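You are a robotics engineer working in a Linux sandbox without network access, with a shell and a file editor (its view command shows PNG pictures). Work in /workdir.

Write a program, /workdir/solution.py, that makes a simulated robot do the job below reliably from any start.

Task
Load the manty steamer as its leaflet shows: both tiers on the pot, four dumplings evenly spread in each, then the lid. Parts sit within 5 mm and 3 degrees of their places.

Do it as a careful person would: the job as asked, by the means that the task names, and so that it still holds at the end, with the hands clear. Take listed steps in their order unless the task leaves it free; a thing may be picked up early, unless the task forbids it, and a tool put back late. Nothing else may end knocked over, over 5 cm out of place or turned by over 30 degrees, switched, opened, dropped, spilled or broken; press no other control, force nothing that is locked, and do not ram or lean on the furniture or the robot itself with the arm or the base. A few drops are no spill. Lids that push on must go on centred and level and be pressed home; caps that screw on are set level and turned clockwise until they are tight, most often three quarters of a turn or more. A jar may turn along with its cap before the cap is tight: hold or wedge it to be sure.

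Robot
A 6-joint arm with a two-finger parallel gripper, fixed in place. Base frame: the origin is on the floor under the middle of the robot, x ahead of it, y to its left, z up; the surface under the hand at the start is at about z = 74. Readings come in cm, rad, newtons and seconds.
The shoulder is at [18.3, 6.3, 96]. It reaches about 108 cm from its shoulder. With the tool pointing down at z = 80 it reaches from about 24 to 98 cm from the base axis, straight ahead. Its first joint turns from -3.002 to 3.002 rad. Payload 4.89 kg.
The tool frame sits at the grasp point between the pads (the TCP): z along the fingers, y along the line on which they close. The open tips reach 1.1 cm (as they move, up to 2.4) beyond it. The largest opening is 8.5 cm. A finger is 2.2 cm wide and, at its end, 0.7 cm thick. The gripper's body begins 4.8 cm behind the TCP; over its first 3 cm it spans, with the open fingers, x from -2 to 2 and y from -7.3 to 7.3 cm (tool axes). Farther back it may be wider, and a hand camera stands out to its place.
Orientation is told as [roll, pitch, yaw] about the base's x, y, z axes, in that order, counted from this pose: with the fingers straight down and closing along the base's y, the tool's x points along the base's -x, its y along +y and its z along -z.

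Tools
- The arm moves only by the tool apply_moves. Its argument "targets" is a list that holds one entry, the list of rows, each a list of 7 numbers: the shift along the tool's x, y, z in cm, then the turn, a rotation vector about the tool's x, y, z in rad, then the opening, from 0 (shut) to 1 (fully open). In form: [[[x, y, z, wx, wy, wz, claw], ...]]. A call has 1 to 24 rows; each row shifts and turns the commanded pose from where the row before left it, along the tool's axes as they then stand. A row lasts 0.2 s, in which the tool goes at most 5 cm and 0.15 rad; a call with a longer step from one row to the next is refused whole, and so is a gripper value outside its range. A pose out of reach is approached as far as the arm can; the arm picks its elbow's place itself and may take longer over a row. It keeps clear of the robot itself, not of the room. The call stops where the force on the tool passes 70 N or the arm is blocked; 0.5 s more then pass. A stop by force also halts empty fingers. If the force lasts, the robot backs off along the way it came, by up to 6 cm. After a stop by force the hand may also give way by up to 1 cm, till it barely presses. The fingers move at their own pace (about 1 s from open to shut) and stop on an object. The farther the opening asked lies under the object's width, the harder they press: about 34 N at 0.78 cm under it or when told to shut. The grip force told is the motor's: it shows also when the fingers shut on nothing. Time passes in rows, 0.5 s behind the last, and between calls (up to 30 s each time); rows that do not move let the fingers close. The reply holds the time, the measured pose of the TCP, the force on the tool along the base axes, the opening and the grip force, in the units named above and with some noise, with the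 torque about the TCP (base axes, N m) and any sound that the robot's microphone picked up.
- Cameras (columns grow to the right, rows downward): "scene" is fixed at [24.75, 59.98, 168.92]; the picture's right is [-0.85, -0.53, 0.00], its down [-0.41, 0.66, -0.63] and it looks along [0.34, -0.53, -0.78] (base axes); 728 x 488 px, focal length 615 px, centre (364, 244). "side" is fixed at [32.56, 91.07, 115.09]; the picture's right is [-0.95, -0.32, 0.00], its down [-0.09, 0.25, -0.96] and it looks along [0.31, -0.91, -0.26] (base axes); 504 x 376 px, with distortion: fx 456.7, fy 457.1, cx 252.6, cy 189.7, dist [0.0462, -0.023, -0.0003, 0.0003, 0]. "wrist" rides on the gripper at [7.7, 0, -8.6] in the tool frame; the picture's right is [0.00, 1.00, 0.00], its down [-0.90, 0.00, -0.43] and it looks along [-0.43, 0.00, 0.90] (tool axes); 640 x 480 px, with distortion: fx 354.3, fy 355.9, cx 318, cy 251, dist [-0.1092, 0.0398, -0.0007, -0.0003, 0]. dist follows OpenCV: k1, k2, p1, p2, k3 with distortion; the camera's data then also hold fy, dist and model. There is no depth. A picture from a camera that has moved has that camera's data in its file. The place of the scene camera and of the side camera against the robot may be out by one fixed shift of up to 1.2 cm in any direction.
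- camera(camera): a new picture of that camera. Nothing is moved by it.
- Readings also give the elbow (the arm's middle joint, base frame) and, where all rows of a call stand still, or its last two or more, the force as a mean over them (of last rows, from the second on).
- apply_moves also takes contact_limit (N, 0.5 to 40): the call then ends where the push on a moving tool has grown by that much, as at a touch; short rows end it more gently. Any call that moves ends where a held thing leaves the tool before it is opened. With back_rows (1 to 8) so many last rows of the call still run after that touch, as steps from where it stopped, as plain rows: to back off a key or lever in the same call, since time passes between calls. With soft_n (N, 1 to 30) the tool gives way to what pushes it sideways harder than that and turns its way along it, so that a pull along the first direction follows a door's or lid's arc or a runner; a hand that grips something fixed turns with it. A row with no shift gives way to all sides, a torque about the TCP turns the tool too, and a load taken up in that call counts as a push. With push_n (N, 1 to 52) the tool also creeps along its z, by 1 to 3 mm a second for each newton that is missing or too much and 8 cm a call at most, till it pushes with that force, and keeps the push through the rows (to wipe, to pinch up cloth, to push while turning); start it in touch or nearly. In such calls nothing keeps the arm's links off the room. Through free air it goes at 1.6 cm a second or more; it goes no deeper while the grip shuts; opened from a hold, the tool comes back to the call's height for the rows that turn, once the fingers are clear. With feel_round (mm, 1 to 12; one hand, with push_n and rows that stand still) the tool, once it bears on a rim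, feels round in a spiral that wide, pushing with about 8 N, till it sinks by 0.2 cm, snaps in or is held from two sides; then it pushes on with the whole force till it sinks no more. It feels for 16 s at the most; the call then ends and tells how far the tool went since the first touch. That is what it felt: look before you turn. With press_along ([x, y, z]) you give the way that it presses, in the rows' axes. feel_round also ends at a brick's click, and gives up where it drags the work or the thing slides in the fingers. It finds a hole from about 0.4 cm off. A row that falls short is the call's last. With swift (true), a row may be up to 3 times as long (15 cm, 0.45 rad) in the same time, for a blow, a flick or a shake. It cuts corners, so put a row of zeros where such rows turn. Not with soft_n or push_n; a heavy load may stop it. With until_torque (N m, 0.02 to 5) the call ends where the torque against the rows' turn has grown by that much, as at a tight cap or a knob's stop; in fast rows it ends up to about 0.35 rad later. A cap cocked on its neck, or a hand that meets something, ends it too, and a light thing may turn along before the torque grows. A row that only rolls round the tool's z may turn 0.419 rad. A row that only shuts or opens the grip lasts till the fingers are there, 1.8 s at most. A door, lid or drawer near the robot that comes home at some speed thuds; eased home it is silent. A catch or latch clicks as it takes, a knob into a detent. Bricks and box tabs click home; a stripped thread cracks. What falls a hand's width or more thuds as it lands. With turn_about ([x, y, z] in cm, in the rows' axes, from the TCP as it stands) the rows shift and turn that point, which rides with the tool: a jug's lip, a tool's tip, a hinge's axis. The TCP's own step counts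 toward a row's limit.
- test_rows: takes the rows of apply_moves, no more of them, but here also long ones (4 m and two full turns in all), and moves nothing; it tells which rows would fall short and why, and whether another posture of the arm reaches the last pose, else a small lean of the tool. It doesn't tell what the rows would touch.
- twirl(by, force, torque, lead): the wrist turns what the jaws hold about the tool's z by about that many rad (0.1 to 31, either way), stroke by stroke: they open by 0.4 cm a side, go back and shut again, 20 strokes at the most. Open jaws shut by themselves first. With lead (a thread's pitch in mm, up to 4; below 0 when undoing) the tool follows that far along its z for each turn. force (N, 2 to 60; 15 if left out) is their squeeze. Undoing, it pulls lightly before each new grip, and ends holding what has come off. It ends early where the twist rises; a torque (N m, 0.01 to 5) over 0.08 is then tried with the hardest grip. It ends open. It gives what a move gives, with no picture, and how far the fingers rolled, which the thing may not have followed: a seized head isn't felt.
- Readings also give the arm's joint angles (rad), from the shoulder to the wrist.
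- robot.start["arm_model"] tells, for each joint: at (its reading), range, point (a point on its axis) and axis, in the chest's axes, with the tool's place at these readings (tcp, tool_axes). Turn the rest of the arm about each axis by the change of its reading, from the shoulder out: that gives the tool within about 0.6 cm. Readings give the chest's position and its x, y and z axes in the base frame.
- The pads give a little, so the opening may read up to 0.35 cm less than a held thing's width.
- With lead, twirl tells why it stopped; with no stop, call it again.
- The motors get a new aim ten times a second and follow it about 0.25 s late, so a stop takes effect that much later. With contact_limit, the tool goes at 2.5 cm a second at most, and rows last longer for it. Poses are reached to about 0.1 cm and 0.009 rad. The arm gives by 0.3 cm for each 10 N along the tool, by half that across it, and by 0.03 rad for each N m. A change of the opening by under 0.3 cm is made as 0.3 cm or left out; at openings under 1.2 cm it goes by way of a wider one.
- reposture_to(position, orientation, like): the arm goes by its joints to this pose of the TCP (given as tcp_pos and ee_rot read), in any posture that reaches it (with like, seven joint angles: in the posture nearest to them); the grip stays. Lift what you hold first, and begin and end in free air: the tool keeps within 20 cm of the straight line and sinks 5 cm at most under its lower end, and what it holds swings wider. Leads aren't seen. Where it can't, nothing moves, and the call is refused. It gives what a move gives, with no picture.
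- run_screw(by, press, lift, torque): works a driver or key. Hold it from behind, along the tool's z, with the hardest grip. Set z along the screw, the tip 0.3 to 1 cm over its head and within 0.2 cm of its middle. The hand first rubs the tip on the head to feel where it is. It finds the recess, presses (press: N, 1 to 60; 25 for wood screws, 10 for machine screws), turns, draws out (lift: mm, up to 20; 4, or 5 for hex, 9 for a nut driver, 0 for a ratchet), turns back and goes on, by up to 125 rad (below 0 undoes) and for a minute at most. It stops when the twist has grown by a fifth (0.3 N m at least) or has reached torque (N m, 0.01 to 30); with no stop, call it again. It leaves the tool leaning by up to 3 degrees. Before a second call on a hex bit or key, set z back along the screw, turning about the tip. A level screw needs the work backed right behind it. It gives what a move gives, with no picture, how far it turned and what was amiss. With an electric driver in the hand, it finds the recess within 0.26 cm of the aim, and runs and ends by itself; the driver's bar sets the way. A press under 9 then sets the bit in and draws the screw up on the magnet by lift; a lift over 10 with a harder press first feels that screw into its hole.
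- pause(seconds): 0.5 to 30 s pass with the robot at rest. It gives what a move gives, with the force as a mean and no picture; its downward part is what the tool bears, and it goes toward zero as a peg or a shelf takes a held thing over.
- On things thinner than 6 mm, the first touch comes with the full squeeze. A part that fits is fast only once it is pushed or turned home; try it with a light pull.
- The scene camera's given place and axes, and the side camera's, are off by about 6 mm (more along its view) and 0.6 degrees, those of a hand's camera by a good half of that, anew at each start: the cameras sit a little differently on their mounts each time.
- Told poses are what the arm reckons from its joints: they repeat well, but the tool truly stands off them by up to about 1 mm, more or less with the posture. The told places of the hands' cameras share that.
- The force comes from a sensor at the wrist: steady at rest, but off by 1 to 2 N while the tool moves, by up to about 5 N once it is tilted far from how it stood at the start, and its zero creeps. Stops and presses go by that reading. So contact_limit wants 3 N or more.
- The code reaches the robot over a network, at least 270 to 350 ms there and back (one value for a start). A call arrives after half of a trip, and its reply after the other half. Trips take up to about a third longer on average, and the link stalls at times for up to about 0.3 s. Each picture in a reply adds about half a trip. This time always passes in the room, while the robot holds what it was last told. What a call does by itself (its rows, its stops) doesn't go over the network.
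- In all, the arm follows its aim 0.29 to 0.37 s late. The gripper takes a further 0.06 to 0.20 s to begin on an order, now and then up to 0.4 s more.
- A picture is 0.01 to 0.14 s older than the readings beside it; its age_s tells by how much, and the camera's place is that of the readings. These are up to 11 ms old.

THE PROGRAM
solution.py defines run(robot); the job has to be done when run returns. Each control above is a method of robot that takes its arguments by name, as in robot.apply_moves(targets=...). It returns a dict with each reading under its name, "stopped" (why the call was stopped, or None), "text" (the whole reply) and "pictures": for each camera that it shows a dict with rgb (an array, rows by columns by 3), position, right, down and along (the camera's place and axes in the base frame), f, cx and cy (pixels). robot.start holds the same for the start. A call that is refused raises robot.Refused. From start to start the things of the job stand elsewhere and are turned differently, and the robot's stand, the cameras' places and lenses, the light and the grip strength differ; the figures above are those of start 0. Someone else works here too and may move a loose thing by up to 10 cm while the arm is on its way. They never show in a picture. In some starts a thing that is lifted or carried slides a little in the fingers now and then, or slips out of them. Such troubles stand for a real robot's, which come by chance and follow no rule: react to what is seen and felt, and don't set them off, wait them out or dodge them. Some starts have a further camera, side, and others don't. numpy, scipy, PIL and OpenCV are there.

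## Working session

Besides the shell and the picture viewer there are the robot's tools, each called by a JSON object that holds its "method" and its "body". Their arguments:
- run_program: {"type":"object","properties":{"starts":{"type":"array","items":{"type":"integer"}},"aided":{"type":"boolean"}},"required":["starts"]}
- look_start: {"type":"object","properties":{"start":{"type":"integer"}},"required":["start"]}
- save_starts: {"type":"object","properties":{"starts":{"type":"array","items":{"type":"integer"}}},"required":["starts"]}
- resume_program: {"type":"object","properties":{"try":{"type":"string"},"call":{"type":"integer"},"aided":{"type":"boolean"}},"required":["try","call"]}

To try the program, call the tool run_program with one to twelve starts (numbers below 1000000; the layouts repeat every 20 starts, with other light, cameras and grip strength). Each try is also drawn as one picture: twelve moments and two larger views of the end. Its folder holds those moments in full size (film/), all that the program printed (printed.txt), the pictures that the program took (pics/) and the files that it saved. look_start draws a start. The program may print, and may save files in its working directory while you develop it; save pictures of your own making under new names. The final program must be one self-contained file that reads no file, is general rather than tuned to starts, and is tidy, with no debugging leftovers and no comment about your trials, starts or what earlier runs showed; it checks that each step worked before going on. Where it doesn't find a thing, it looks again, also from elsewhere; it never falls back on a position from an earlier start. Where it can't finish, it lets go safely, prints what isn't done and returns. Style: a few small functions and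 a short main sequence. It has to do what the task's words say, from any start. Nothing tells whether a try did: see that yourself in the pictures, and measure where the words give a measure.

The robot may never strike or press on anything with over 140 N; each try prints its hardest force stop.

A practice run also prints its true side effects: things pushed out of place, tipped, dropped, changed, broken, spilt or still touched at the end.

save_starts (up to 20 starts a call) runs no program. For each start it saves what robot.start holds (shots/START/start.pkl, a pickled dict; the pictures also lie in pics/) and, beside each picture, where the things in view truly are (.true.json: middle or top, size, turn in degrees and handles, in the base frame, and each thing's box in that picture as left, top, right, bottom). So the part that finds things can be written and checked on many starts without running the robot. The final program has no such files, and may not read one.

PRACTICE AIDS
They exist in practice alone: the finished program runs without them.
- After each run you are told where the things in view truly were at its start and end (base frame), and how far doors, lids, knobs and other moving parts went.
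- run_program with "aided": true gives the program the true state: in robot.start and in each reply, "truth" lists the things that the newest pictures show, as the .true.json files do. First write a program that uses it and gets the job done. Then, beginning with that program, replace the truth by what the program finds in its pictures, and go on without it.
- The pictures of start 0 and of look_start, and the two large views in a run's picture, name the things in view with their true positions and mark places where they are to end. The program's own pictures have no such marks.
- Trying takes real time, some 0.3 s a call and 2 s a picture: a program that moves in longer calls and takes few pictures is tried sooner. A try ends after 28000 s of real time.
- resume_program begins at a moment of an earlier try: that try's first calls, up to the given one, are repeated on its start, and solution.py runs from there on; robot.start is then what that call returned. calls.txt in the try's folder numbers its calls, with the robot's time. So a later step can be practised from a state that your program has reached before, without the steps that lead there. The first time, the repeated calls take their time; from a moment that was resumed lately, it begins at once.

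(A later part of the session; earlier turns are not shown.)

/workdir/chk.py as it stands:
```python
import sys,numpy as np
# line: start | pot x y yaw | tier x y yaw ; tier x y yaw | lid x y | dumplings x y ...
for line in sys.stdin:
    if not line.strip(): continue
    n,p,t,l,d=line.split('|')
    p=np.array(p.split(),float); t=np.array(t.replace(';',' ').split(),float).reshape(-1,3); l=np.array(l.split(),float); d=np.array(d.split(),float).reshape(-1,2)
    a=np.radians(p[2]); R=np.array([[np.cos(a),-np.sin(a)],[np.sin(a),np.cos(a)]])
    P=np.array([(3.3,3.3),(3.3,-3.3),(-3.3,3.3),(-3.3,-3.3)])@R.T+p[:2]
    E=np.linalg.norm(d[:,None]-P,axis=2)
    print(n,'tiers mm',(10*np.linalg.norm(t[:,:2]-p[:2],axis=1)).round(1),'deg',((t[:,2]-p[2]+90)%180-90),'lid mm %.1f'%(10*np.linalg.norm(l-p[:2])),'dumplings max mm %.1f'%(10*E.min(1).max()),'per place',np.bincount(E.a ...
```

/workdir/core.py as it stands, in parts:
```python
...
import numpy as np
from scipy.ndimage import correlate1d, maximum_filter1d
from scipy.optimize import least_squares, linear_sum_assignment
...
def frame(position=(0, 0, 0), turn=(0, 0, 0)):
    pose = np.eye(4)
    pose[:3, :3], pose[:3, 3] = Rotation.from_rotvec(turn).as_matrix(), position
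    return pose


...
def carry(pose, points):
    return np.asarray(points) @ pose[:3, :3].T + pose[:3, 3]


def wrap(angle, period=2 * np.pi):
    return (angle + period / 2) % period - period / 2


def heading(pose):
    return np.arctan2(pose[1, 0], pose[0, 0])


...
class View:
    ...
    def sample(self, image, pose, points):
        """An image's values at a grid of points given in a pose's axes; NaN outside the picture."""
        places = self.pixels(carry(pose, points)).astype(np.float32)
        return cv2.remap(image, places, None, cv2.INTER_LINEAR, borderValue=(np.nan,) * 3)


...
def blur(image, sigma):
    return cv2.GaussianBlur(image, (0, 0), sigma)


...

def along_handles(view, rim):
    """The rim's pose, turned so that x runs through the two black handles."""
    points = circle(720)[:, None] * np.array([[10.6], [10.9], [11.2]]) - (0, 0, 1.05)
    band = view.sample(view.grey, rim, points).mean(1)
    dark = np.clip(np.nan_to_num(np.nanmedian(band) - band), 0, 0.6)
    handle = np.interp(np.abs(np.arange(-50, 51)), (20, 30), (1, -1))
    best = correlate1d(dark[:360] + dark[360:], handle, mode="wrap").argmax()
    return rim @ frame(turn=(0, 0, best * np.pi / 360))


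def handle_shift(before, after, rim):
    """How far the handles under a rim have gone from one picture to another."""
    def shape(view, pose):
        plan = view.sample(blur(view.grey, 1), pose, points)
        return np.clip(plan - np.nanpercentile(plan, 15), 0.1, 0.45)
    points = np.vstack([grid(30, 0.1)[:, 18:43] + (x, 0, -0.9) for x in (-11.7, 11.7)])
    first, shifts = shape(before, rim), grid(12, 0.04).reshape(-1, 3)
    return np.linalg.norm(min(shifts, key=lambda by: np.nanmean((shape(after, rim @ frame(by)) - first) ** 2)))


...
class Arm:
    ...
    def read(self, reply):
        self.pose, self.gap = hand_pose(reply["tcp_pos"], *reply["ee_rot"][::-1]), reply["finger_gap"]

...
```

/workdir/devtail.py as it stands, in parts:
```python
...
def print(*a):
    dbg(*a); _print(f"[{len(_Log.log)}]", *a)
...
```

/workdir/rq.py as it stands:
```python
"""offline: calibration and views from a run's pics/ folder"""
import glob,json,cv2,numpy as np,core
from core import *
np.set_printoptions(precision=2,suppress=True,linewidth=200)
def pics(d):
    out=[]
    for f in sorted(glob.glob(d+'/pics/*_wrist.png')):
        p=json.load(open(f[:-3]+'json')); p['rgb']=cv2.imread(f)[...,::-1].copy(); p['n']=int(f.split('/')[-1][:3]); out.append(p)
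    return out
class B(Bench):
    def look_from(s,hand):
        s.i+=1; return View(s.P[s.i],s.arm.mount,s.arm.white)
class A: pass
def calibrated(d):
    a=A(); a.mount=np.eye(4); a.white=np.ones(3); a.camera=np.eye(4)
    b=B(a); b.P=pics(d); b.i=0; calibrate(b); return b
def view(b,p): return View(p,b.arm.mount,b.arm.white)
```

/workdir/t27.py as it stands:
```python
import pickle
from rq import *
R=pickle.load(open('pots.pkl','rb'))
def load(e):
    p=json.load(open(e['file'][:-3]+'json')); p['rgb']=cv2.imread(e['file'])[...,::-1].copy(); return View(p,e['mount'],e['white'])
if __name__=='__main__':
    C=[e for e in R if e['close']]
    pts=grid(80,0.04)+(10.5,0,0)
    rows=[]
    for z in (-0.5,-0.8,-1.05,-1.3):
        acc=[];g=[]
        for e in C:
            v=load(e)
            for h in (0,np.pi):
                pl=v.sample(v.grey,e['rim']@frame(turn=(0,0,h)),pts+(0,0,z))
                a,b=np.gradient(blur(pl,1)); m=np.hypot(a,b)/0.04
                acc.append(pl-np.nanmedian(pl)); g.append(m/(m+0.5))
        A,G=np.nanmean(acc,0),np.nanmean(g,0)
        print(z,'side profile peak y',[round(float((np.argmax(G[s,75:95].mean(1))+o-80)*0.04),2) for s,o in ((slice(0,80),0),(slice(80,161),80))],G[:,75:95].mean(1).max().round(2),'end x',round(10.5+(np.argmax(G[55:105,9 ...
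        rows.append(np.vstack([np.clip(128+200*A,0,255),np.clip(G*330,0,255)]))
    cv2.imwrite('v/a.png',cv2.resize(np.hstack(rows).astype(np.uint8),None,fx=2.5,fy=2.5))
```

```bash
cd /workdir && cp final.py final_v3.py && python3 - <<'E'
s=open('final.py').read()
old=s[s.index('def along_handles('):s.index('def handle_shift(')]
new='''def handle_outline(margin):
    """Points that lie this far outside a handle's outline, in the axes of the rim."""
    half, end = 2.4 + margin, 11.86 + margin
    sides = [(x, y, -1.3) for x in np.arange(9.9, 11.4, 0.2) for y in (-half, half)]
    return np.array(sides + [(end, y, -1.3) for y in np.arange(-1.8, 1.9, 0.3)])


def along_handles(view, rim):
    """The rim's pose, turned so that the outlines of its two handles lie on edges in the picture."""
    turns = [frame(turn=(0, 0, angle)) for angle in np.arange(720) * np.pi / 360]
    inner, outer = (view.sample(blur(view.grey, 0.8), rim, np.array([carry(turn, points) for turn in turns]))
                    for points in (handle_outline(-0.1), handle_outline(0.1)))
    steps = np.nan_to_num(np.abs(outer - inner)).reshape(2, 360, -1)
    return rim @ turns[np.mean(steps / (steps + 0.15), axis=(0, 2)).argmax()]


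'''
s=s.replace(old,new).replace("import correlate1d, maximum_filter1d","import maximum_filter1d")
assert 'correlate1d' not in s
open('final.py','w').write(s)
E
cp final.py core.py; cp final.py solution.py; awk 'length>120' final.py
cat > t30.py <<'E'
from t27 import *
import time
err=[];t=time.time()
for e in R:
    if not e['close']: continue
    a=along_handles(load(e),frame(e['rim'][:3,3]))
    d=np.degrees(wrap(heading(a)-heading(e['rim']),np.pi)); err.append(d)
    if abs(d)>0.9: print(e['run'],round(d,1),round(np.degrees(heading(a)),1))
print(np.unique(np.round(err,1),return_counts=True),(time.time()-t)/len(err))
E
python3 t30.py
```

```text
runs/015_start33 -1.0 2.0
runs/027_start73 -1.0 1.5
runs/041_start416 16.5 90.0
(array([-1. , -0.5,  0. ,  0.5, 16.5]), array([ 2, 15, 81, 14,  1])) 0.04730601859303702
```

{"method": "run_program", "body": {"starts": [416,420,421,422,423,424,425,426,427,428,429]}}

```text
start 416: the program ran to its end; ended at 449 s after 224 calls; force stops 0; side effects: none; picture: runs/042_start416/film.png
truly, at the start (base frame, cm): steamer pot middle [56.8, -20.0, 78.2], turned -90.0 degrees; steamer tier middle [47.2, 7.5, 76.8], turned -89.0 degrees; frozen dumpling middle [53.6, -36.4, 76.9], turned 178.0 degrees; frozen dumpling middle [50.5, -43.6, 76.9], turned 2.0 degrees; frozen dumpling middle [51.9, -56.5, 76.9], turned 1.0 degrees; frozen dumpling middle [52.2, -62.9, 76.9], turned 100.0 degrees; steamer tier middle [69.8, 8.2, 76.8], turned -91.0 degrees; frozen dumpling middle [36.6, -33.4, 76.3], turned 160.0 degrees; frozen dumpling middle [41.8, -44.8, 76.9], turned -35.0 degrees; frozen dumpling middle [41.8, -52.2, 76.9], turned 12.0 degrees; frozen dumpling middle [36.1, -61.8, 76.3], turned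 -121.0 degrees; steamer lid middle [68.9, -44.6, 76.9], turned -94.0 degrees; dumpling board middle [45.7, -48.5, 74.6], turned -90.0 degrees
truly, at the end (base frame, cm): steamer pot middle [56.8, -20.0, 78.2], turned -90.0 degrees; steamer tier middle [56.7, -20.0, 84.3], turned -89.0 degrees; frozen dumpling middle [59.9, -23.2, 83.6], turned 78.0 degrees; frozen dumpling middle [53.4, -23.2, 83.6], turned 113.0 degrees; frozen dumpling middle [53.5, -16.7, 83.6], turned 22.0 degrees; frozen dumpling middle [60.1, -23.3, 88.2], turned 129.0 degrees; steamer tier middle [56.7, -20.0, 88.9], turned -89.0 degrees; frozen dumpling middle [53.5, -23.1, 88.2], turned -113.0 degrees; frozen dumpling middle [53.4, -16.8, 88.2], turned -15.0 degrees; frozen dumpling middle [59.8, -16.6, 83.6], turned -49.0 degrees; frozen dumpling middle [60.1, -16.5, 88.2], turned 95.0 degrees; steamer lid middle [56.7, -19.9, 93.6], turned -63.0 degrees
truly, parts that move: pink bun box left front ear turns from 90 (shut) to 0 (open) degrees: -0 at the start, -0 to -0 on the way, -0 at the end; pink bun box right front ear turns from 90 (shut) to 0 (open) degrees: -0 at the start, -0 to -0 on the way, -0 at the end

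start 420: the program ran to its end; ended at 481 s after 226 calls; force stops 0; side effects: none; picture: runs/042_start420/film.png
truly, at the start (base frame, cm): steamer pot middle [52.6, -13.4, 78.2], turned -88.0 degrees; steamer tier middle [42.0, 12.5, 76.8], turned -90.0 degrees; frozen dumpling middle [46.0, -31.0, 76.9], turned -87.0 degrees; frozen dumpling middle [47.4, -39.5, 76.9], turned 44.0 degrees; frozen dumpling middle [44.6, -47.2, 76.9], turned -176.0 degrees; frozen dumpling middle [47.1, -57.6, 76.9], turned -157.0 degrees; steamer tier middle [63.0, 12.5, 76.8], turned -90.0 degrees; frozen dumpling middle [37.7, -27.1, 76.3], turned 52.0 degrees; frozen dumpling middle [31.3, -39.3, 76.3], turned 96.0 degrees; frozen dumpling middle [36.8, -47.2, 76.9], turned 12.0 degrees; frozen dumpling middle [33.4, -54.6, 76.9], turned 36.0 degrees; steamer lid middle [63.7, -36.8, 76.9], turned -88.0 degrees; steamer leaflet middle [87.6, 21.9, 88.3], turned -99.0 degrees; checked towel middle [46.9, 37.2, 76.0], its own corners [[43.9, 44.1, 74.1], [56.3, 39.2, 74.1], [58.5, 29.7, 74.1], [36.6, 35.2, 74.2]], 22% lying open
truly, at the end (base frame, cm): steamer pot middle [52.6, -13.4, 78.2], turned -88.0 degrees; steamer tier middle [52.6, -13.5, 84.3], turned -88.0 degrees; frozen dumpling middle [56.1, -16.6, 83.6], turned -77.0 degrees; frozen dumpling middle [49.5, -17.0, 83.6], turned 154.0 degrees; frozen dumpling middle [55.7, -10.1, 83.6], turned -86.0 degrees; frozen dumpling middle [56.2, -16.6, 88.2], turned -124.0 degrees; steamer tier middle [52.8, -13.6, 88.9], turned -88.0 degrees; frozen dumpling middle [49.3, -10.4, 88.2], turned 96.0 degrees; frozen dumpling middle [56.0, -10.1, 88.2], turned -30.0 degrees; frozen dumpling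 middle [49.2, -10.3, 83.6], turned 40.0 degrees; frozen dumpling middle [49.6, -16.9, 88.2], turned 166.0 degrees; steamer lid middle [52.8, -13.6, 93.6], turned -56.0 degrees
truly, parts that move: pink bun box right front ear turns from 90 (shut) to 0 (open) degrees: -0 at the start, -0 to -0 on the way, -0 at the end; pink bun box right wall top turns from 90 (shut) to 0 (open) degrees: 0 at the start, 0 to 0 on the way, 0 at the end; pink bun box left inner wall turns from 90 (shut) to 0 (open) degrees: 0 at the start, 0 to 0 on the way, 0 at the end; pink bun box left wall top turns from 90 (shut) to 0 (open) degrees: 0 at the start, 0 to 0 on the way, 0 at the end; light switch rocker turns from -7 (shut) to 7 (open) degrees: 7 at the start, 7 to 7 on the way, 7 at the end; pink bun box front wall turns from 90 (shut) to 0 (open) degrees: 0 at the start, 0 to 0 on the way, 0 at the end; pink bun box right outer wall turns from 90 (shut) to 0 (open) degrees: 0 at the start, 0 to 0 on the way, 0 at the end

start 421: the program ran to its end; ended at 486 s after 230 calls; force stops 0; side effects: none; picture: runs/042_start421/film.png
truly, at the start (base frame, cm): steamer pot middle [55.5, -24.7, 78.2], turned -87.0 degrees; steamer tier middle [35.8, 7.6, 76.8], turned -92.0 degrees; frozen dumpling middle [38.9, -34.4, 76.9], turned -133.0 degrees; frozen dumpling middle [39.9, -43.8, 76.9], turned 96.0 degrees; frozen dumpling middle [39.6, -52.2, 76.9], turned -176.0 degrees; frozen dumpling middle [40.6, -65.3, 76.2], turned -143.0 degrees; steamer tier middle [56.8, 9.4, 76.8], turned -93.0 degrees; frozen dumpling middle [29.5, -35.2, 76.9], turned 14.0 degrees; frozen dumpling middle [31.5, -43.1, 76.9], turned 139.0 degrees; frozen dumpling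 middle [31.8, -52.2, 76.9], turned 12.0 degrees; frozen dumpling middle [26.0, -62.8, 76.2], turned 29.0 degrees; steamer lid middle [57.8, -51.0, 76.9], turned 159.0 degrees; bun box leaflet middle [86.4, -36.0, 88.3], turned -90.0 degrees; steamer leaflet middle [81.2, 10.1, 88.3], turned -95.0 degrees
truly, at the end (base frame, cm): steamer pot middle [55.5, -24.7, 78.2], turned -87.0 degrees; steamer tier middle [55.5, -24.7, 88.9], turned -88.0 degrees; frozen dumpling middle [59.1, -27.9, 83.6], turned -122.0 degrees; frozen dumpling middle [52.4, -28.2, 83.6], turned -165.0 degrees; frozen dumpling middle [58.8, -21.2, 83.6], turned 94.0 degrees; frozen dumpling middle [58.8, -21.2, 88.2], turned 5.0 degrees; steamer tier middle [55.6, -24.7, 84.3], turned -88.0 degrees; frozen dumpling middle [58.9, -27.8, 88.2], turned 44.0 degrees; frozen dumpling middle [52.5, -28.2, 88.2], turned -101.0 degrees; frozen dumpling middle [52.1, -21.6, 83.6], turned 52.0 degrees; frozen dumpling middle [52.2, -21.5, 88.2], turned 157.0 degrees; steamer lid middle [55.6, -24.6, 93.6], turned -168.0 degrees; bun box leaflet middle [86.4, -36.0, 88.3], turned -90.0 degrees
truly, parts that move: light switch rocker turns from -7 (shut) to 7 (open) degrees: 7 at the start, 7 to 7 on the way, 7 at the end; pink bun box front wall turns from 90 (shut) to 0 (open) degrees: 0 at the start, 0 to 0 on the way, 0 at the end

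start 422: the program ran to its end; ended at 465 s after 237 calls; force stops 0; side effects: none; picture: runs/042_start422/film.png
truly, at the start (base frame, cm): steamer pot middle [70.5, -19.1, 78.2], turned 8.0 degrees; steamer tier middle [51.2, 8.0, 76.8], turned -87.0 degrees; frozen dumpling middle [56.0, -35.4, 76.9], turned -72.0 degrees; frozen dumpling middle [57.1, -44.8, 76.9], turned 44.0 degrees; frozen dumpling middle [54.6, -52.2, 76.9], turned -176.0 degrees; frozen dumpling middle [56.0, -62.5, 76.9], turned 39.0 degrees; steamer tier middle [75.9, 2.6, 76.8], turned -178.0 degrees; frozen dumpling middle [46.8, -37.4, 76.9], turned -82.0 degrees; frozen dumpling middle [46.8, -44.8, 76.9], turned -35.0 degrees; frozen dumpling middle [46.8, -52.2, 76.9], turned 12.0 degrees; frozen dumpling middle [41.0, -64.3, 75.7], turned -76.0 degrees; steamer lid middle [74.5, -44.1, 76.9], turned 160.0 degrees; dumpling board middle [50.7, -48.5, 74.6], turned -90.0 degrees
truly, at the end (base frame, cm): steamer pot middle [70.5, -19.1, 78.2], turned 8.0 degrees; steamer tier middle [70.4, -19.0, 88.9], turned -172.0 degrees; frozen dumpling middle [73.2, -15.4, 83.6], turned -152.0 degrees; frozen dumpling middle [74.2, -21.9, 83.6], turned 64.0 degrees; frozen dumpling middle [66.7, -16.3, 83.6], turned -175.0 degrees; frozen dumpling middle [66.7, -16.2, 88.2], turned 68.0 degrees; steamer tier middle [70.4, -19.1, 84.3], turned -172.0 degrees; frozen dumpling middle [67.6, -22.8, 83.6], turned 29.0 degrees; frozen dumpling middle [73.2, -15.4, 88.2], turned -114.0 degrees; frozen dumpling middle [74.2, -21.9, 88.2], turned 42.0 degrees; frozen dumpling middle [67.7, -22.6, 88.2], turned 74.0 degrees; steamer lid middle [70.4, -19.0, 93.6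], turned -162.0 degrees

start 423: the program ran to its end; ended at 526 s after 279 calls; force stops 0; side effects: none; picture: runs/042_start423/film.png
truly, at the start (base frame, cm): steamer pot middle [69.6, -15.8, 78.2], turned -89.0 degrees; steamer tier middle [51.8, 11.3, 76.8], turned -95.0 degrees; frozen dumpling middle [54.6, -32.4, 76.9], turned 90.0 degrees; frozen dumpling middle [54.6, -39.8, 76.9], turned 137.0 degrees; frozen dumpling middle [54.6, -47.2, 76.9], turned -176.0 degrees; frozen dumpling middle [60.4, -59.2, 75.7], turned -74.0 degrees; steamer tier middle [75.2, 13.3, 76.8], turned -95.0 degrees; frozen dumpling middle [41.4, -32.2, 76.3], turned 102.0 degrees; frozen dumpling middle [46.8, -39.8, 76.9], turned -35.0 degrees; frozen dumpling middle [46.8, -47.2, 76.9], turned 12.0 degrees; frozen dumpling middle [44.1, -58.1, 76.9], turned -35.0 degrees; steamer lid middle [74.3, -43.7, 76.9], turned -97.0 degrees; checked towel middle [56.9, 37.2, 76.0], its own corners [[53.9, 44.1, 74.1], [66.3, 39.2, 74.1], [68.5, 29.7, 74.1], [46.6, 35.2, 74.2]], 22% lying open
truly, at the end (base frame, cm): steamer pot middle [69.6, -15.8, 78.2], turned -89.0 degrees; steamer tier middle [69.6, -15.9, 88.9], turned -88.0 degrees; frozen dumpling middle [66.4, -19.2, 83.6], turned -149.0 degrees; frozen dumpling middle [73.0, -19.1, 83.6], turned 148.0 degrees; frozen dumpling middle [72.8, -12.4, 88.2], turned -74.0 degrees; frozen dumpling middle [66.4, -19.4, 88.2], turned -145.0 degrees; steamer tier middle [69.6, -15.9, 84.3], turned -89.0 degrees; frozen dumpling middle [66.2, -12.7, 88.2], turned 64.0 degrees; frozen dumpling middle [72.8, -12.5, 83.6], turned -108.0 degrees; frozen dumpling middle [66.2, -12.7, 83.6],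 turned 32.0 degrees; frozen dumpling middle [73.0, -19.1, 88.2], turned -5.0 degrees; steamer lid middle [69.6, -15.9, 93.6], turned -65.0 degrees
truly, parts that move: light switch rocker turns from -7 (shut) to 7 (open) degrees: 7 at the start, 7 to 7 on the way, 7 at the end; pink bun box right front ear turns from 90 (shut) to 0 (open) degrees: -0 at the start, -0 to -0 on the way, -0 at the end
Setback: the dumpling does not show where it was.
Setback: the dumpling has slipped out of the fingers.

start 424: the program ran to its end; ended at 505 s after 263 calls; force stops 0; side effects: none; picture: runs/042_start424/film.png
truly, at the start (base frame, cm): steamer pot middle [53.6, -29.0, 78.2], turned -84.0 degrees; steamer tier middle [42.0, -2.5, 76.8], turned -90.0 degrees; frozen dumpling middle [44.6, -47.4, 76.9], turned 90.0 degrees; frozen dumpling middle [44.6, -54.8, 76.9], turned 137.0 degrees; frozen dumpling middle [45.0, -64.0, 76.9], turned -75.0 degrees; frozen dumpling middle [47.7, -72.6, 76.9], turned 50.0 degrees; steamer tier middle [65.8, -1.7, 76.8], turned -8.0 degrees; frozen dumpling middle [32.0, -42.5, 76.2], turned 1.0 degrees; frozen dumpling middle [33.0, -52.3, 76.9], turned 90.0 degrees; frozen dumpling middle [36.8, -62.2, 76.9], turned 12.0 degrees; frozen dumpling middle [35.6, -71.7, 76.9], turned -132.0 degrees; steamer lid middle [65.4, -56.5, 76.9], turned -23.0 degrees; steamer leaflet middle [88.8, 9.3, 88.3], turned -93.0 degrees
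truly, at the end (base frame, cm): steamer pot middle [53.6, -29.0, 78.2], turned -84.0 degrees; steamer tier middle [53.6, -28.9, 84.3], turned -84.0 degrees; frozen dumpling middle [57.2, -32.0, 83.6], turned 110.0 degrees; frozen dumpling middle [50.6, -32.6, 83.6], turned 37.0 degrees; frozen dumpling middle [50.0, -26.0, 83.6], turned -55.0 degrees; frozen dumpling middle [57.2, -31.9, 88.2], turned 75.0 degrees; steamer tier middle [53.6, -28.9, 88.9], turned -84.0 degrees; frozen dumpling middle [49.9, -26.1, 88.2], turned 8.0 degrees; frozen dumpling middle [56.5, -25.3, 83.6], turned -149.0 degrees; frozen dumpling middle [56.5, -25.4, 88.2], turned -38.0 degrees; frozen dumpling middle [50.6, -32.6, 88.2], turned -1.0 degrees; steamer lid middle [53.5, -29.0, 93.6], turned -16.0 degrees
truly, parts that move: light switch rocker turns from -7 (shut) to 7 (open) degrees: 7 at the start, 7 to 7 on the way, 7 at the end
Setback: the dumpling does not show where it was.

start 425: the program ran to its end; ended at 438 s after 231 calls; force stops 0; side effects: none; picture: runs/042_start425/film.png
truly, at the start (base frame, cm): steamer pot middle [68.2, -14.5, 78.2], turned -90.0 degrees; steamer tier middle [56.7, 11.7, 76.8], turned -87.0 degrees; frozen dumpling middle [54.9, -31.4, 76.9], turned 154.0 degrees; frozen dumpling middle [59.2, -39.8, 76.9], turned 139.0 degrees; frozen dumpling middle [59.4, -47.2, 76.9], turned -174.0 degrees; frozen dumpling middle [58.0, -60.5, 76.2], turned 105.0 degrees; steamer tier middle [79.6, 13.8, 76.8], turned -90.0 degrees; frozen dumpling middle [47.8, -31.9, 76.9], turned 167.0 degrees; frozen dumpling middle [48.5, -41.2, 76.9], turned -149.0 degrees; frozen dumpling middle [50.7, -50.1, 76.9],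 turned -163.0 degrees; frozen dumpling middle [48.2, -60.1, 76.3], turned 21.0 degrees; steamer lid middle [78.9, -46.4, 76.9], turned -70.0 degrees; checked towel middle [61.9, 37.2, 76.0], its own corners [[58.9, 44.1, 74.1], [71.3, 39.1, 74.1], [73.5, 29.7, 74.1], [51.6, 35.2, 74.2]], 22% lying open
truly, at the end (base frame, cm): steamer pot middle [68.2, -14.5, 78.2], turned -90.0 degrees; steamer tier middle [68.3, -14.6, 84.3], turned -90.0 degrees; frozen dumpling middle [71.7, -17.8, 83.6], turned 145.0 degrees; frozen dumpling middle [65.0, -17.8, 83.6], turned -130.0 degrees; frozen dumpling middle [71.6, -11.2, 83.6], turned -85.0 degrees; frozen dumpling middle [71.7, -17.8, 88.2], turned 155.0 degrees; steamer tier middle [68.4, -14.6, 88.9], turned -90.0 degrees; frozen dumpling middle [65.0, -11.2, 88.2], turned 177.0 degrees; frozen dumpling middle [71.6, -11.2, 88.2], turned -49.0 degrees; frozen dumpling middle [65.1, -11.3, 83.6], turned -143.0 degrees; frozen dumpling middle [64.8, -18.1, 88.2], turned -1.0 degrees; steamer lid middle [68.2, -14.5, 93.6], turned -39.0 degrees
truly, parts that move: pink bun box left front ear turns from 90 (shut) to 0 (open) degrees: -0 at the start, -0 to -0 on the way, -0 at the end; pink bun box right front ear turns from 90 (shut) to 0 (open) degrees: -0 at the start, -0 to -0 on the way, -0 at the end; light switch rocker turns from -7 (shut) to 7 (open) degrees: 7 at the start, 7 to 7 on the way, 7 at the end; pink bun box left inner wall turns from 90 (shut) to 0 (open) degrees: 0 at the start, 0 to 0 on the way, 0 at the end; pink bun box left wall top turns from 90 (shut) to 0 (open) degrees: 0 at the start, 0 to 0 on the way, 0 at the end

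start 426: the program ran to its end; ended at 459 s after 226 calls; force stops 0; side effects: none; picture: runs/042_start426/film.png
truly, at the start (base frame, cm): steamer pot middle [47.7, -18.9, 78.2], turned -89.0 degrees; steamer tier middle [36.8, 7.5, 76.8], turned -88.0 degrees; frozen dumpling middle [39.6, -37.4, 76.9], turned 90.0 degrees; frozen dumpling middle [42.3, -44.5, 76.9], turned 165.0 degrees; frozen dumpling middle [39.6, -52.2, 76.9], turned -176.0 degrees; frozen dumpling middle [35.8, -62.4, 76.9], turned 25.0 degrees; steamer tier middle [60.0, 9.8, 76.8], turned -88.0 degrees; frozen dumpling middle [32.2, -34.1, 76.9], turned 84.0 degrees; frozen dumpling middle [31.1, -43.4, 76.9], turned 131.0 degrees; frozen dumpling middle [28.5, -52.8, 76.9], turned 87.0 degrees; frozen dumpling middle [25.8, -61.7, 76.2], turned 8.0 degrees; steamer lid middle [61.7, -50.1, 76.9], turned -113.0 degrees; steamer leaflet middle [82.5, 8.3, 88.3], turned -84.0 degrees; checked towel middle [41.9, 32.2, 76.0], its own corners [[38.9, 39.1, 74.1], [51.3, 34.2, 74.1], [53.5, 24.7, 74.1], [31.6, 30.2, 74.2]], 22% lying open; light switch rocker middle [93.5, 30.0, 114.3], turned to 7.0 degrees (shut -7.0, open 7.0)
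truly, at the end (base frame, cm): steamer pot middle [47.7, -18.9, 78.2], turned -89.0 degrees; steamer tier middle [47.7, -18.9, 84.3], turned -88.0 degrees; frozen dumpling middle [51.0, -22.2, 83.6], turned 110.0 degrees; frozen dumpling middle [44.5, -22.4, 83.6], turned 95.0 degrees; frozen dumpling middle [44.2, -15.8, 83.6], turned -145.0 degrees; frozen dumpling middle [44.5, -22.3, 88.2], turned -25.0 degrees; steamer tier middle [47.7, -18.9, 88.9], turned -88.0 degrees; frozen dumpling middle [44.3, -15.8, 88.2], turned 103.0 degrees; frozen dumpling middle [50.8, -15.7, 83.6], turned -110.0 degrees; frozen dumpling middle [51.0, -22.2, 88.2], turned 127.0 degrees; frozen dumpling middle [50.9, -15.6, 88.2], turned -120.0 degrees; steamer lid middle [47.8, -19.0, 93.6], turned -82.0 degrees
truly, parts that move: light switch rocker turns from -7 (shut) to 7 (open) degrees: 7 at the start, 7 to 7 on the way, 7 at the end; pink bun box left inner wall turns from 90 (shut) to 0 (open) degrees: 0 at the start, 0 to 0 on the way, 0 at the end; pink bun box left outer wall turns from 90 (shut) to 0 (open) degrees: 0 at the start, 0 to 0 on the way, 0 at the end

start 427: the program ran to its end; ended at 462 s after 252 calls; force stops 0; side effects: none; picture: runs/042_start427/film.png
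truly, at the start (base frame, cm): steamer pot middle [69.0, -18.1, 78.2], turned -18.0 degrees; steamer tier middle [52.4, 8.6, 76.8], turned -89.0 degrees; frozen dumpling middle [57.7, -38.0, 76.9], turned 159.0 degrees; frozen dumpling middle [59.3, -45.2, 76.3], turned -87.0 degrees; frozen dumpling middle [53.3, -52.1, 76.9], turned -178.0 degrees; frozen dumpling middle [54.7, -62.7, 76.9], turned 80.0 degrees; steamer tier middle [73.0, 7.5, 76.8], turned -90.0 degrees; frozen dumpling middle [45.0, -34.0, 76.9], turned 19.0 degrees; frozen dumpling middle [44.2, -42.2, 76.9], turned -73.0 degrees; frozen dumpling middle [45.5, -51.9, 76.9], turned 10.0 degrees; frozen dumpling middle [46.4, -64.7, 76.3], turned -96.0 degrees; steamer lid middle [73.5, -51.7, 76.9], turned -4.0 degrees; dumpling board middle [49.5, -48.3, 74.6], turned -92.0 degrees
truly, at the end (base frame, cm): steamer pot middle [69.0, -18.1, 78.2], turned -18.0 degrees; steamer tier middle [69.0, -18.1, 88.9], turned -18.0 degrees; frozen dumpling middle [73.2, -16.0, 83.6], turned -121.0 degrees; frozen dumpling middle [71.2, -22.4, 83.6], turned -147.0 degrees; frozen dumpling middle [67.0, -14.0, 83.6], turned 163.0 degrees; frozen dumpling middle [64.8, -20.2, 83.6], turned -169.0 degrees; steamer tier middle [69.1, -18.1, 84.3], turned -18.0 degrees; frozen dumpling middle [73.2, -16.0, 88.2], turned 105.0 degrees; frozen dumpling middle [71.2, -22.3, 88.2], turned -73.0 degrees; frozen dumpling middle [66.9, -13.9, 88.2], turned 21.0 degrees; frozen dumpling middle [64.9, -20.2, 88.2], turned -156.0 degrees; steamer lid middle [68.9, -18.1, 93.6], turned 39.0 degrees
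truly, parts that move: light switch rocker turns from -7 (shut) to 7 (open) degrees: 7 at the start, 7 to 7 on the way, 7 at the end; pink bun box left inner wall turns from 90 (shut) to 0 (open) degrees: 0 at the start, 0 to 0 on the way, 0 at the end; pink bun box left outer wall turns from 90 (shut) to 0 (open) degrees: 0 at the start, 0 to 0 on the way, 0 at the end; pink bun box right front ear turns from 90 (shut) to 0 (open) degrees: -0 at the start, -0 to -0 on the way, -0 at the end; pink bun box left front ear turns from 90 (shut) to 0 (open) degrees: -0 at the start, -0 to -0 on the way, -0 at the end
Setback: the fingers have missed the dumpling.

start 428: the program ran to its end; ended at 482 s after 249 calls; force stops 0; side effects: none; picture: runs/042_start428/film.png
truly, at the start (base frame, cm): steamer pot middle [62.1, -15.0, 78.2], turned -173.0 degrees; steamer tier middle [51.6, 10.2, 76.8], turned -87.0 degrees; frozen dumpling middle [55.0, -30.8, 76.9], turned -107.0 degrees; frozen dumpling middle [57.7, -39.5, 76.9], turned 23.0 degrees; frozen dumpling middle [53.6, -46.8, 76.9], turned 179.0 degrees; frozen dumpling middle [57.0, -54.0, 76.9], turned -164.0 degrees; steamer tier middle [75.7, 6.8, 76.8], turned -179.0 degrees; frozen dumpling middle [41.4, -28.3, 76.3], turned 43.0 degrees; frozen dumpling middle [46.4, -38.8, 76.9], turned -40.0 degrees; frozen dumpling middle [45.8, -46.1, 76.9], turned 7.0 degrees; frozen dumpling middle [45.4, -56.2, 76.9], turned -160.0 degrees; steamer lid middle [75.1, -38.9, 76.9], turned -70.0 degrees; dumpling board middle [50.0, -42.8, 74.6], turned -95.0 degrees
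truly, at the end (base frame, cm): steamer pot middle [62.1, -15.0, 78.2], turned -173.0 degrees; steamer tier middle [62.3, -15.0, 88.9], turned -174.0 degrees; frozen dumpling middle [65.0, -11.3, 83.6], turned -27.0 degrees; frozen dumpling middle [65.8, -17.9, 83.6], turned 53.0 degrees; frozen dumpling middle [59.2, -18.6, 83.6], turned 90.0 degrees; frozen dumpling middle [65.2, -11.4, 88.2], turned -54.0 degrees; steamer tier middle [62.1, -15.0, 84.3], turned -173.0 degrees; frozen dumpling middle [65.9, -18.0, 88.2], turned 7.0 degrees; frozen dumpling middle [58.5, -12.1, 83.6], turned -26.0 degrees; frozen dumpling middle [58.6, -12.1, 88.2], turned 28.0 degrees; frozen dumpling middle [59.3, -18.6, 88.2], turned 141.0 degrees; steamer lid middle [62.3, -15.0, 93.6], turned -63.0 degrees
truly, parts that move: pink bun box right front ear turns from 90 (shut) to 0 (open) degrees: -0 at the start, -0 to -0 on the way, -0 at the end; pink bun box front wall turns from 90 (shut) to 0 (open) degrees: 0 at the start, 0 to 0 on the way, 0 at the end; pink bun box left front ear turns from 90 (shut) to 0 (open) degrees: -0 at the start, -0 to -0 on the way, -0 at the end
Setback: the dumpling does not show where it was.

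start 429: the program ran to its end; ended at 427 s after 220 calls; force stops 0; side effects: none; picture: runs/042_start429/film.png
truly, at the start (base frame, cm): steamer pot middle [50.4, -14.2, 78.2], turned -93.0 degrees; steamer tier middle [41.1, 12.5, 76.8], turned -87.0 degrees; frozen dumpling middle [42.8, -32.5, 76.9], turned 95.0 degrees; frozen dumpling middle [43.5, -39.9, 76.9], turned 142.0 degrees; frozen dumpling middle [44.2, -47.3, 76.9], turned -171.0 degrees; frozen dumpling middle [47.1, -59.6, 76.4], turned 114.0 degrees; steamer tier middle [63.7, 15.9, 76.8], turned -91.0 degrees; frozen dumpling middle [35.1, -33.2, 76.9], turned -77.0 degrees; frozen dumpling middle [35.7, -40.6, 76.9], turned -30.0 degrees; frozen dumpling middle [36.4, -48.0, 76.9], turned 17.0 degrees; frozen dumpling middle [33.6, -58.9, 76.9], turned 173.0 degrees; steamer lid middle [63.8, -41.5, 76.9], turned -104.0 degrees; dumpling board middle [40.0, -43.9, 74.6], turned -85.0 degrees; bun box leaflet middle [91.4, -31.0, 88.3], turned -90.0 degrees
truly, at the end (base frame, cm): steamer pot middle [50.4, -14.2, 78.2], turned -93.0 degrees; steamer tier middle [50.5, -14.2, 84.3], turned -93.0 degrees; frozen dumpling middle [47.4, -10.8, 83.6], turned 85.0 degrees; frozen dumpling middle [54.0, -11.1, 83.6], turned -138.0 degrees; frozen dumpling middle [53.7, -17.6, 83.6], turned 178.0 degrees; frozen dumpling middle [53.6, -17.7, 88.2], turned 143.0 degrees; steamer tier middle [50.6, -14.2, 88.9], turned -93.0 degrees; frozen dumpling middle [53.9, -11.1, 88.2], turned 25.0 degrees; frozen dumpling middle [47.1, -17.4, 83.6], turned 83.0 degrees; frozen dumpling middle [47.3, -10.7, 88.2], turned 37.0 degrees; frozen dumpling middle [47.0, -17.3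, 88.2], turned 115.0 degrees; steamer lid middle [50.6, -14.1, 93.6], turned -77.0 degrees
truly, parts that move: pink bun box right front ear turns from 90 (shut) to 0 (open) degrees: -0 at the start, -0 to -0 on the way, -0 at the end
```

```bash
cd /workdir && md5sum solution.py final.py && python3 chk.py <<'E'
416|56.8 -20.0 -90|56.7 -20.0 -89;56.7 -20.0 -89|56.7 -19.9|59.9 -23.2 53.4 -23.2 53.5 -16.7 60.1 -23.3 53.5 -23.1 53.4 -16.8 59.8 -16.6 60.1 -16.5
420|52.6 -13.4 -88|52.6 -13.5 -88;52.8 -13.6 -88|52.8 -13.6|56.1 -16.6 49.5 -17.0 55.7 -10.1 56.2 -16.6 49.3 -10.4 56.0 -10.1 49.2 -10.3 49.6 -16.9
421|55.5 -24.7 -87|55.5 -24.7 -88;55.6 -24.7 -88|55.6 -24.6|59.1 -27.9 52.4 -28.2 58.8 -21.2 58.8 -21.2 58.9 -27.8 52.5 -28.2 52.1 -21.6 52.2 -21.5
422|70.5 -19.1 8|70.4 -19.0 -172;70.4 -19.1 -172|70.4 -19.0|73.2 -15.4 74.2 -21.9 66.7 -16.3 66.7 -16.2 67.6 -22.8 73.2 -15.4 74.2 -21.9 67.7 -22.6
423|69.6 -15.8 -89|69.6 -15.9 -88;69.6 -15.9 -89|69.6 -15.9|66.4 -19.2 73.0 -19.1 72.8 -12.4 66.4 -19.4 66.2 -12.7 72.8 -12.5 66.2 -12.7 73.0 -19.1
424|53.6 -29.0 -84|53.6 -28.9 -84;53.6 -28.9 -84|53.5 -29.0|57.2 -32.0 50.6 -32.6 50.0 -26.0 57.2 -31.9 49.9 -26.1 56.5 -25.3 56.5 -25.4 50.6 -32.6
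425|68.2 -14.5 -90|68.3 -14.6 -90;68.4 -14.6 -90|68.2 -14.5|71.7 -17.8 65.0 -17.8 71.6 -11.2 71.7 -17.8 65.0 -11.2 71.6 -11.2 65.1 -11.3 64.8 -18.1
426|47.7 -18.9 -89|47.7 -18.9 -88;47.7 -18.9 -88|47.8 -19.0|51.0 -22.2 44.5 -22.4 44.2 -15.8 44.5 -22.3 44.3 -15.8 50.8 -15.7 51.0 -22.2 50.9 -15.6
427|69.0 -18.1 -18|69.0 -18.1 -18;69.1 -18.1 -18|68.9 -18.1|73.2 -16.0 71.2 -22.4 67.0 -14.0 64.8 -20.2 73.2 -16.0 71.2 -22.3 66.9 -13.9 64.9 -20.2
428|62.1 -15.0 -173|62.3 -15.0 -174;62.1 -15.0 -173|62.3 -15.0|65.0 -11.3 65.8 -17.9 59.2 -18.6 65.2 -11.4 65.9 -18.0 58.5 -12.1 58.6 -12.1 59.3 -18.6
429|50.4 -14.2 -93|50.5 -14.2 -93;50.6 -14.2 -93|50.6 -14.1|47.4 -10.8 54.0 -11.1 53.7 -17.6 53.6 -17.7 53.9 -11.1 47.1 -17.4 47.3 -10.7 47.0 -17.3
E
```

```text
29a3620b69b5a2be77a94d07d1e193ff  solution.py
29a3620b69b5a2be77a94d07d1e193ff  final.py
416 tiers mm [1. 1.] deg [1. 1.] lid mm 1.4 dumplings max mm 3.2 per place [2 2 2 2]
420 tiers mm [1.  2.8] deg [0. 0.] lid mm 2.8 dumplings max mm 2.4 per place [2 2 2 2]
421 tiers mm [0. 1.] deg [-1. -1.] lid mm 1.4 dumplings max mm 1.9 per place [2 2 2 2]
422 tiers mm [1.4 1. ] deg [0. 0.] lid mm 1.4 dumplings max mm 2.3 per place [2 2 2 2]
423 tiers mm [1. 1.] deg [1. 0.] lid mm 1.0 dumplings max mm 2.5 per place [2 2 2 2]
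424 tiers mm [1. 1.] deg [0. 0.] lid mm 1.0 dumplings max mm 0.8 per place [2 2 2 2]
425 tiers mm [1.4 2.2] deg [0. 0.] lid mm 0.0 dumplings max mm 3.2 per place [2 2 2 2]
426 tiers mm [0. 0.] deg [1. 1.] lid mm 1.4 dumplings max mm 2.1 per place [2 2 2 2]
427 tiers mm [0. 1.] deg [0. 0.] lid mm 1.0 dumplings max mm 1.6 per place [2 2 2 2]
428 tiers mm [2. 0.] deg [-1.  0.] lid mm 2.0 dumplings max mm 2.4 per place [2 2 2 2]
429 tiers mm [1. 2.] deg [0. 0.] lid mm 2.2 dumplings max mm 1.9 per place [2 2 2 2]
```

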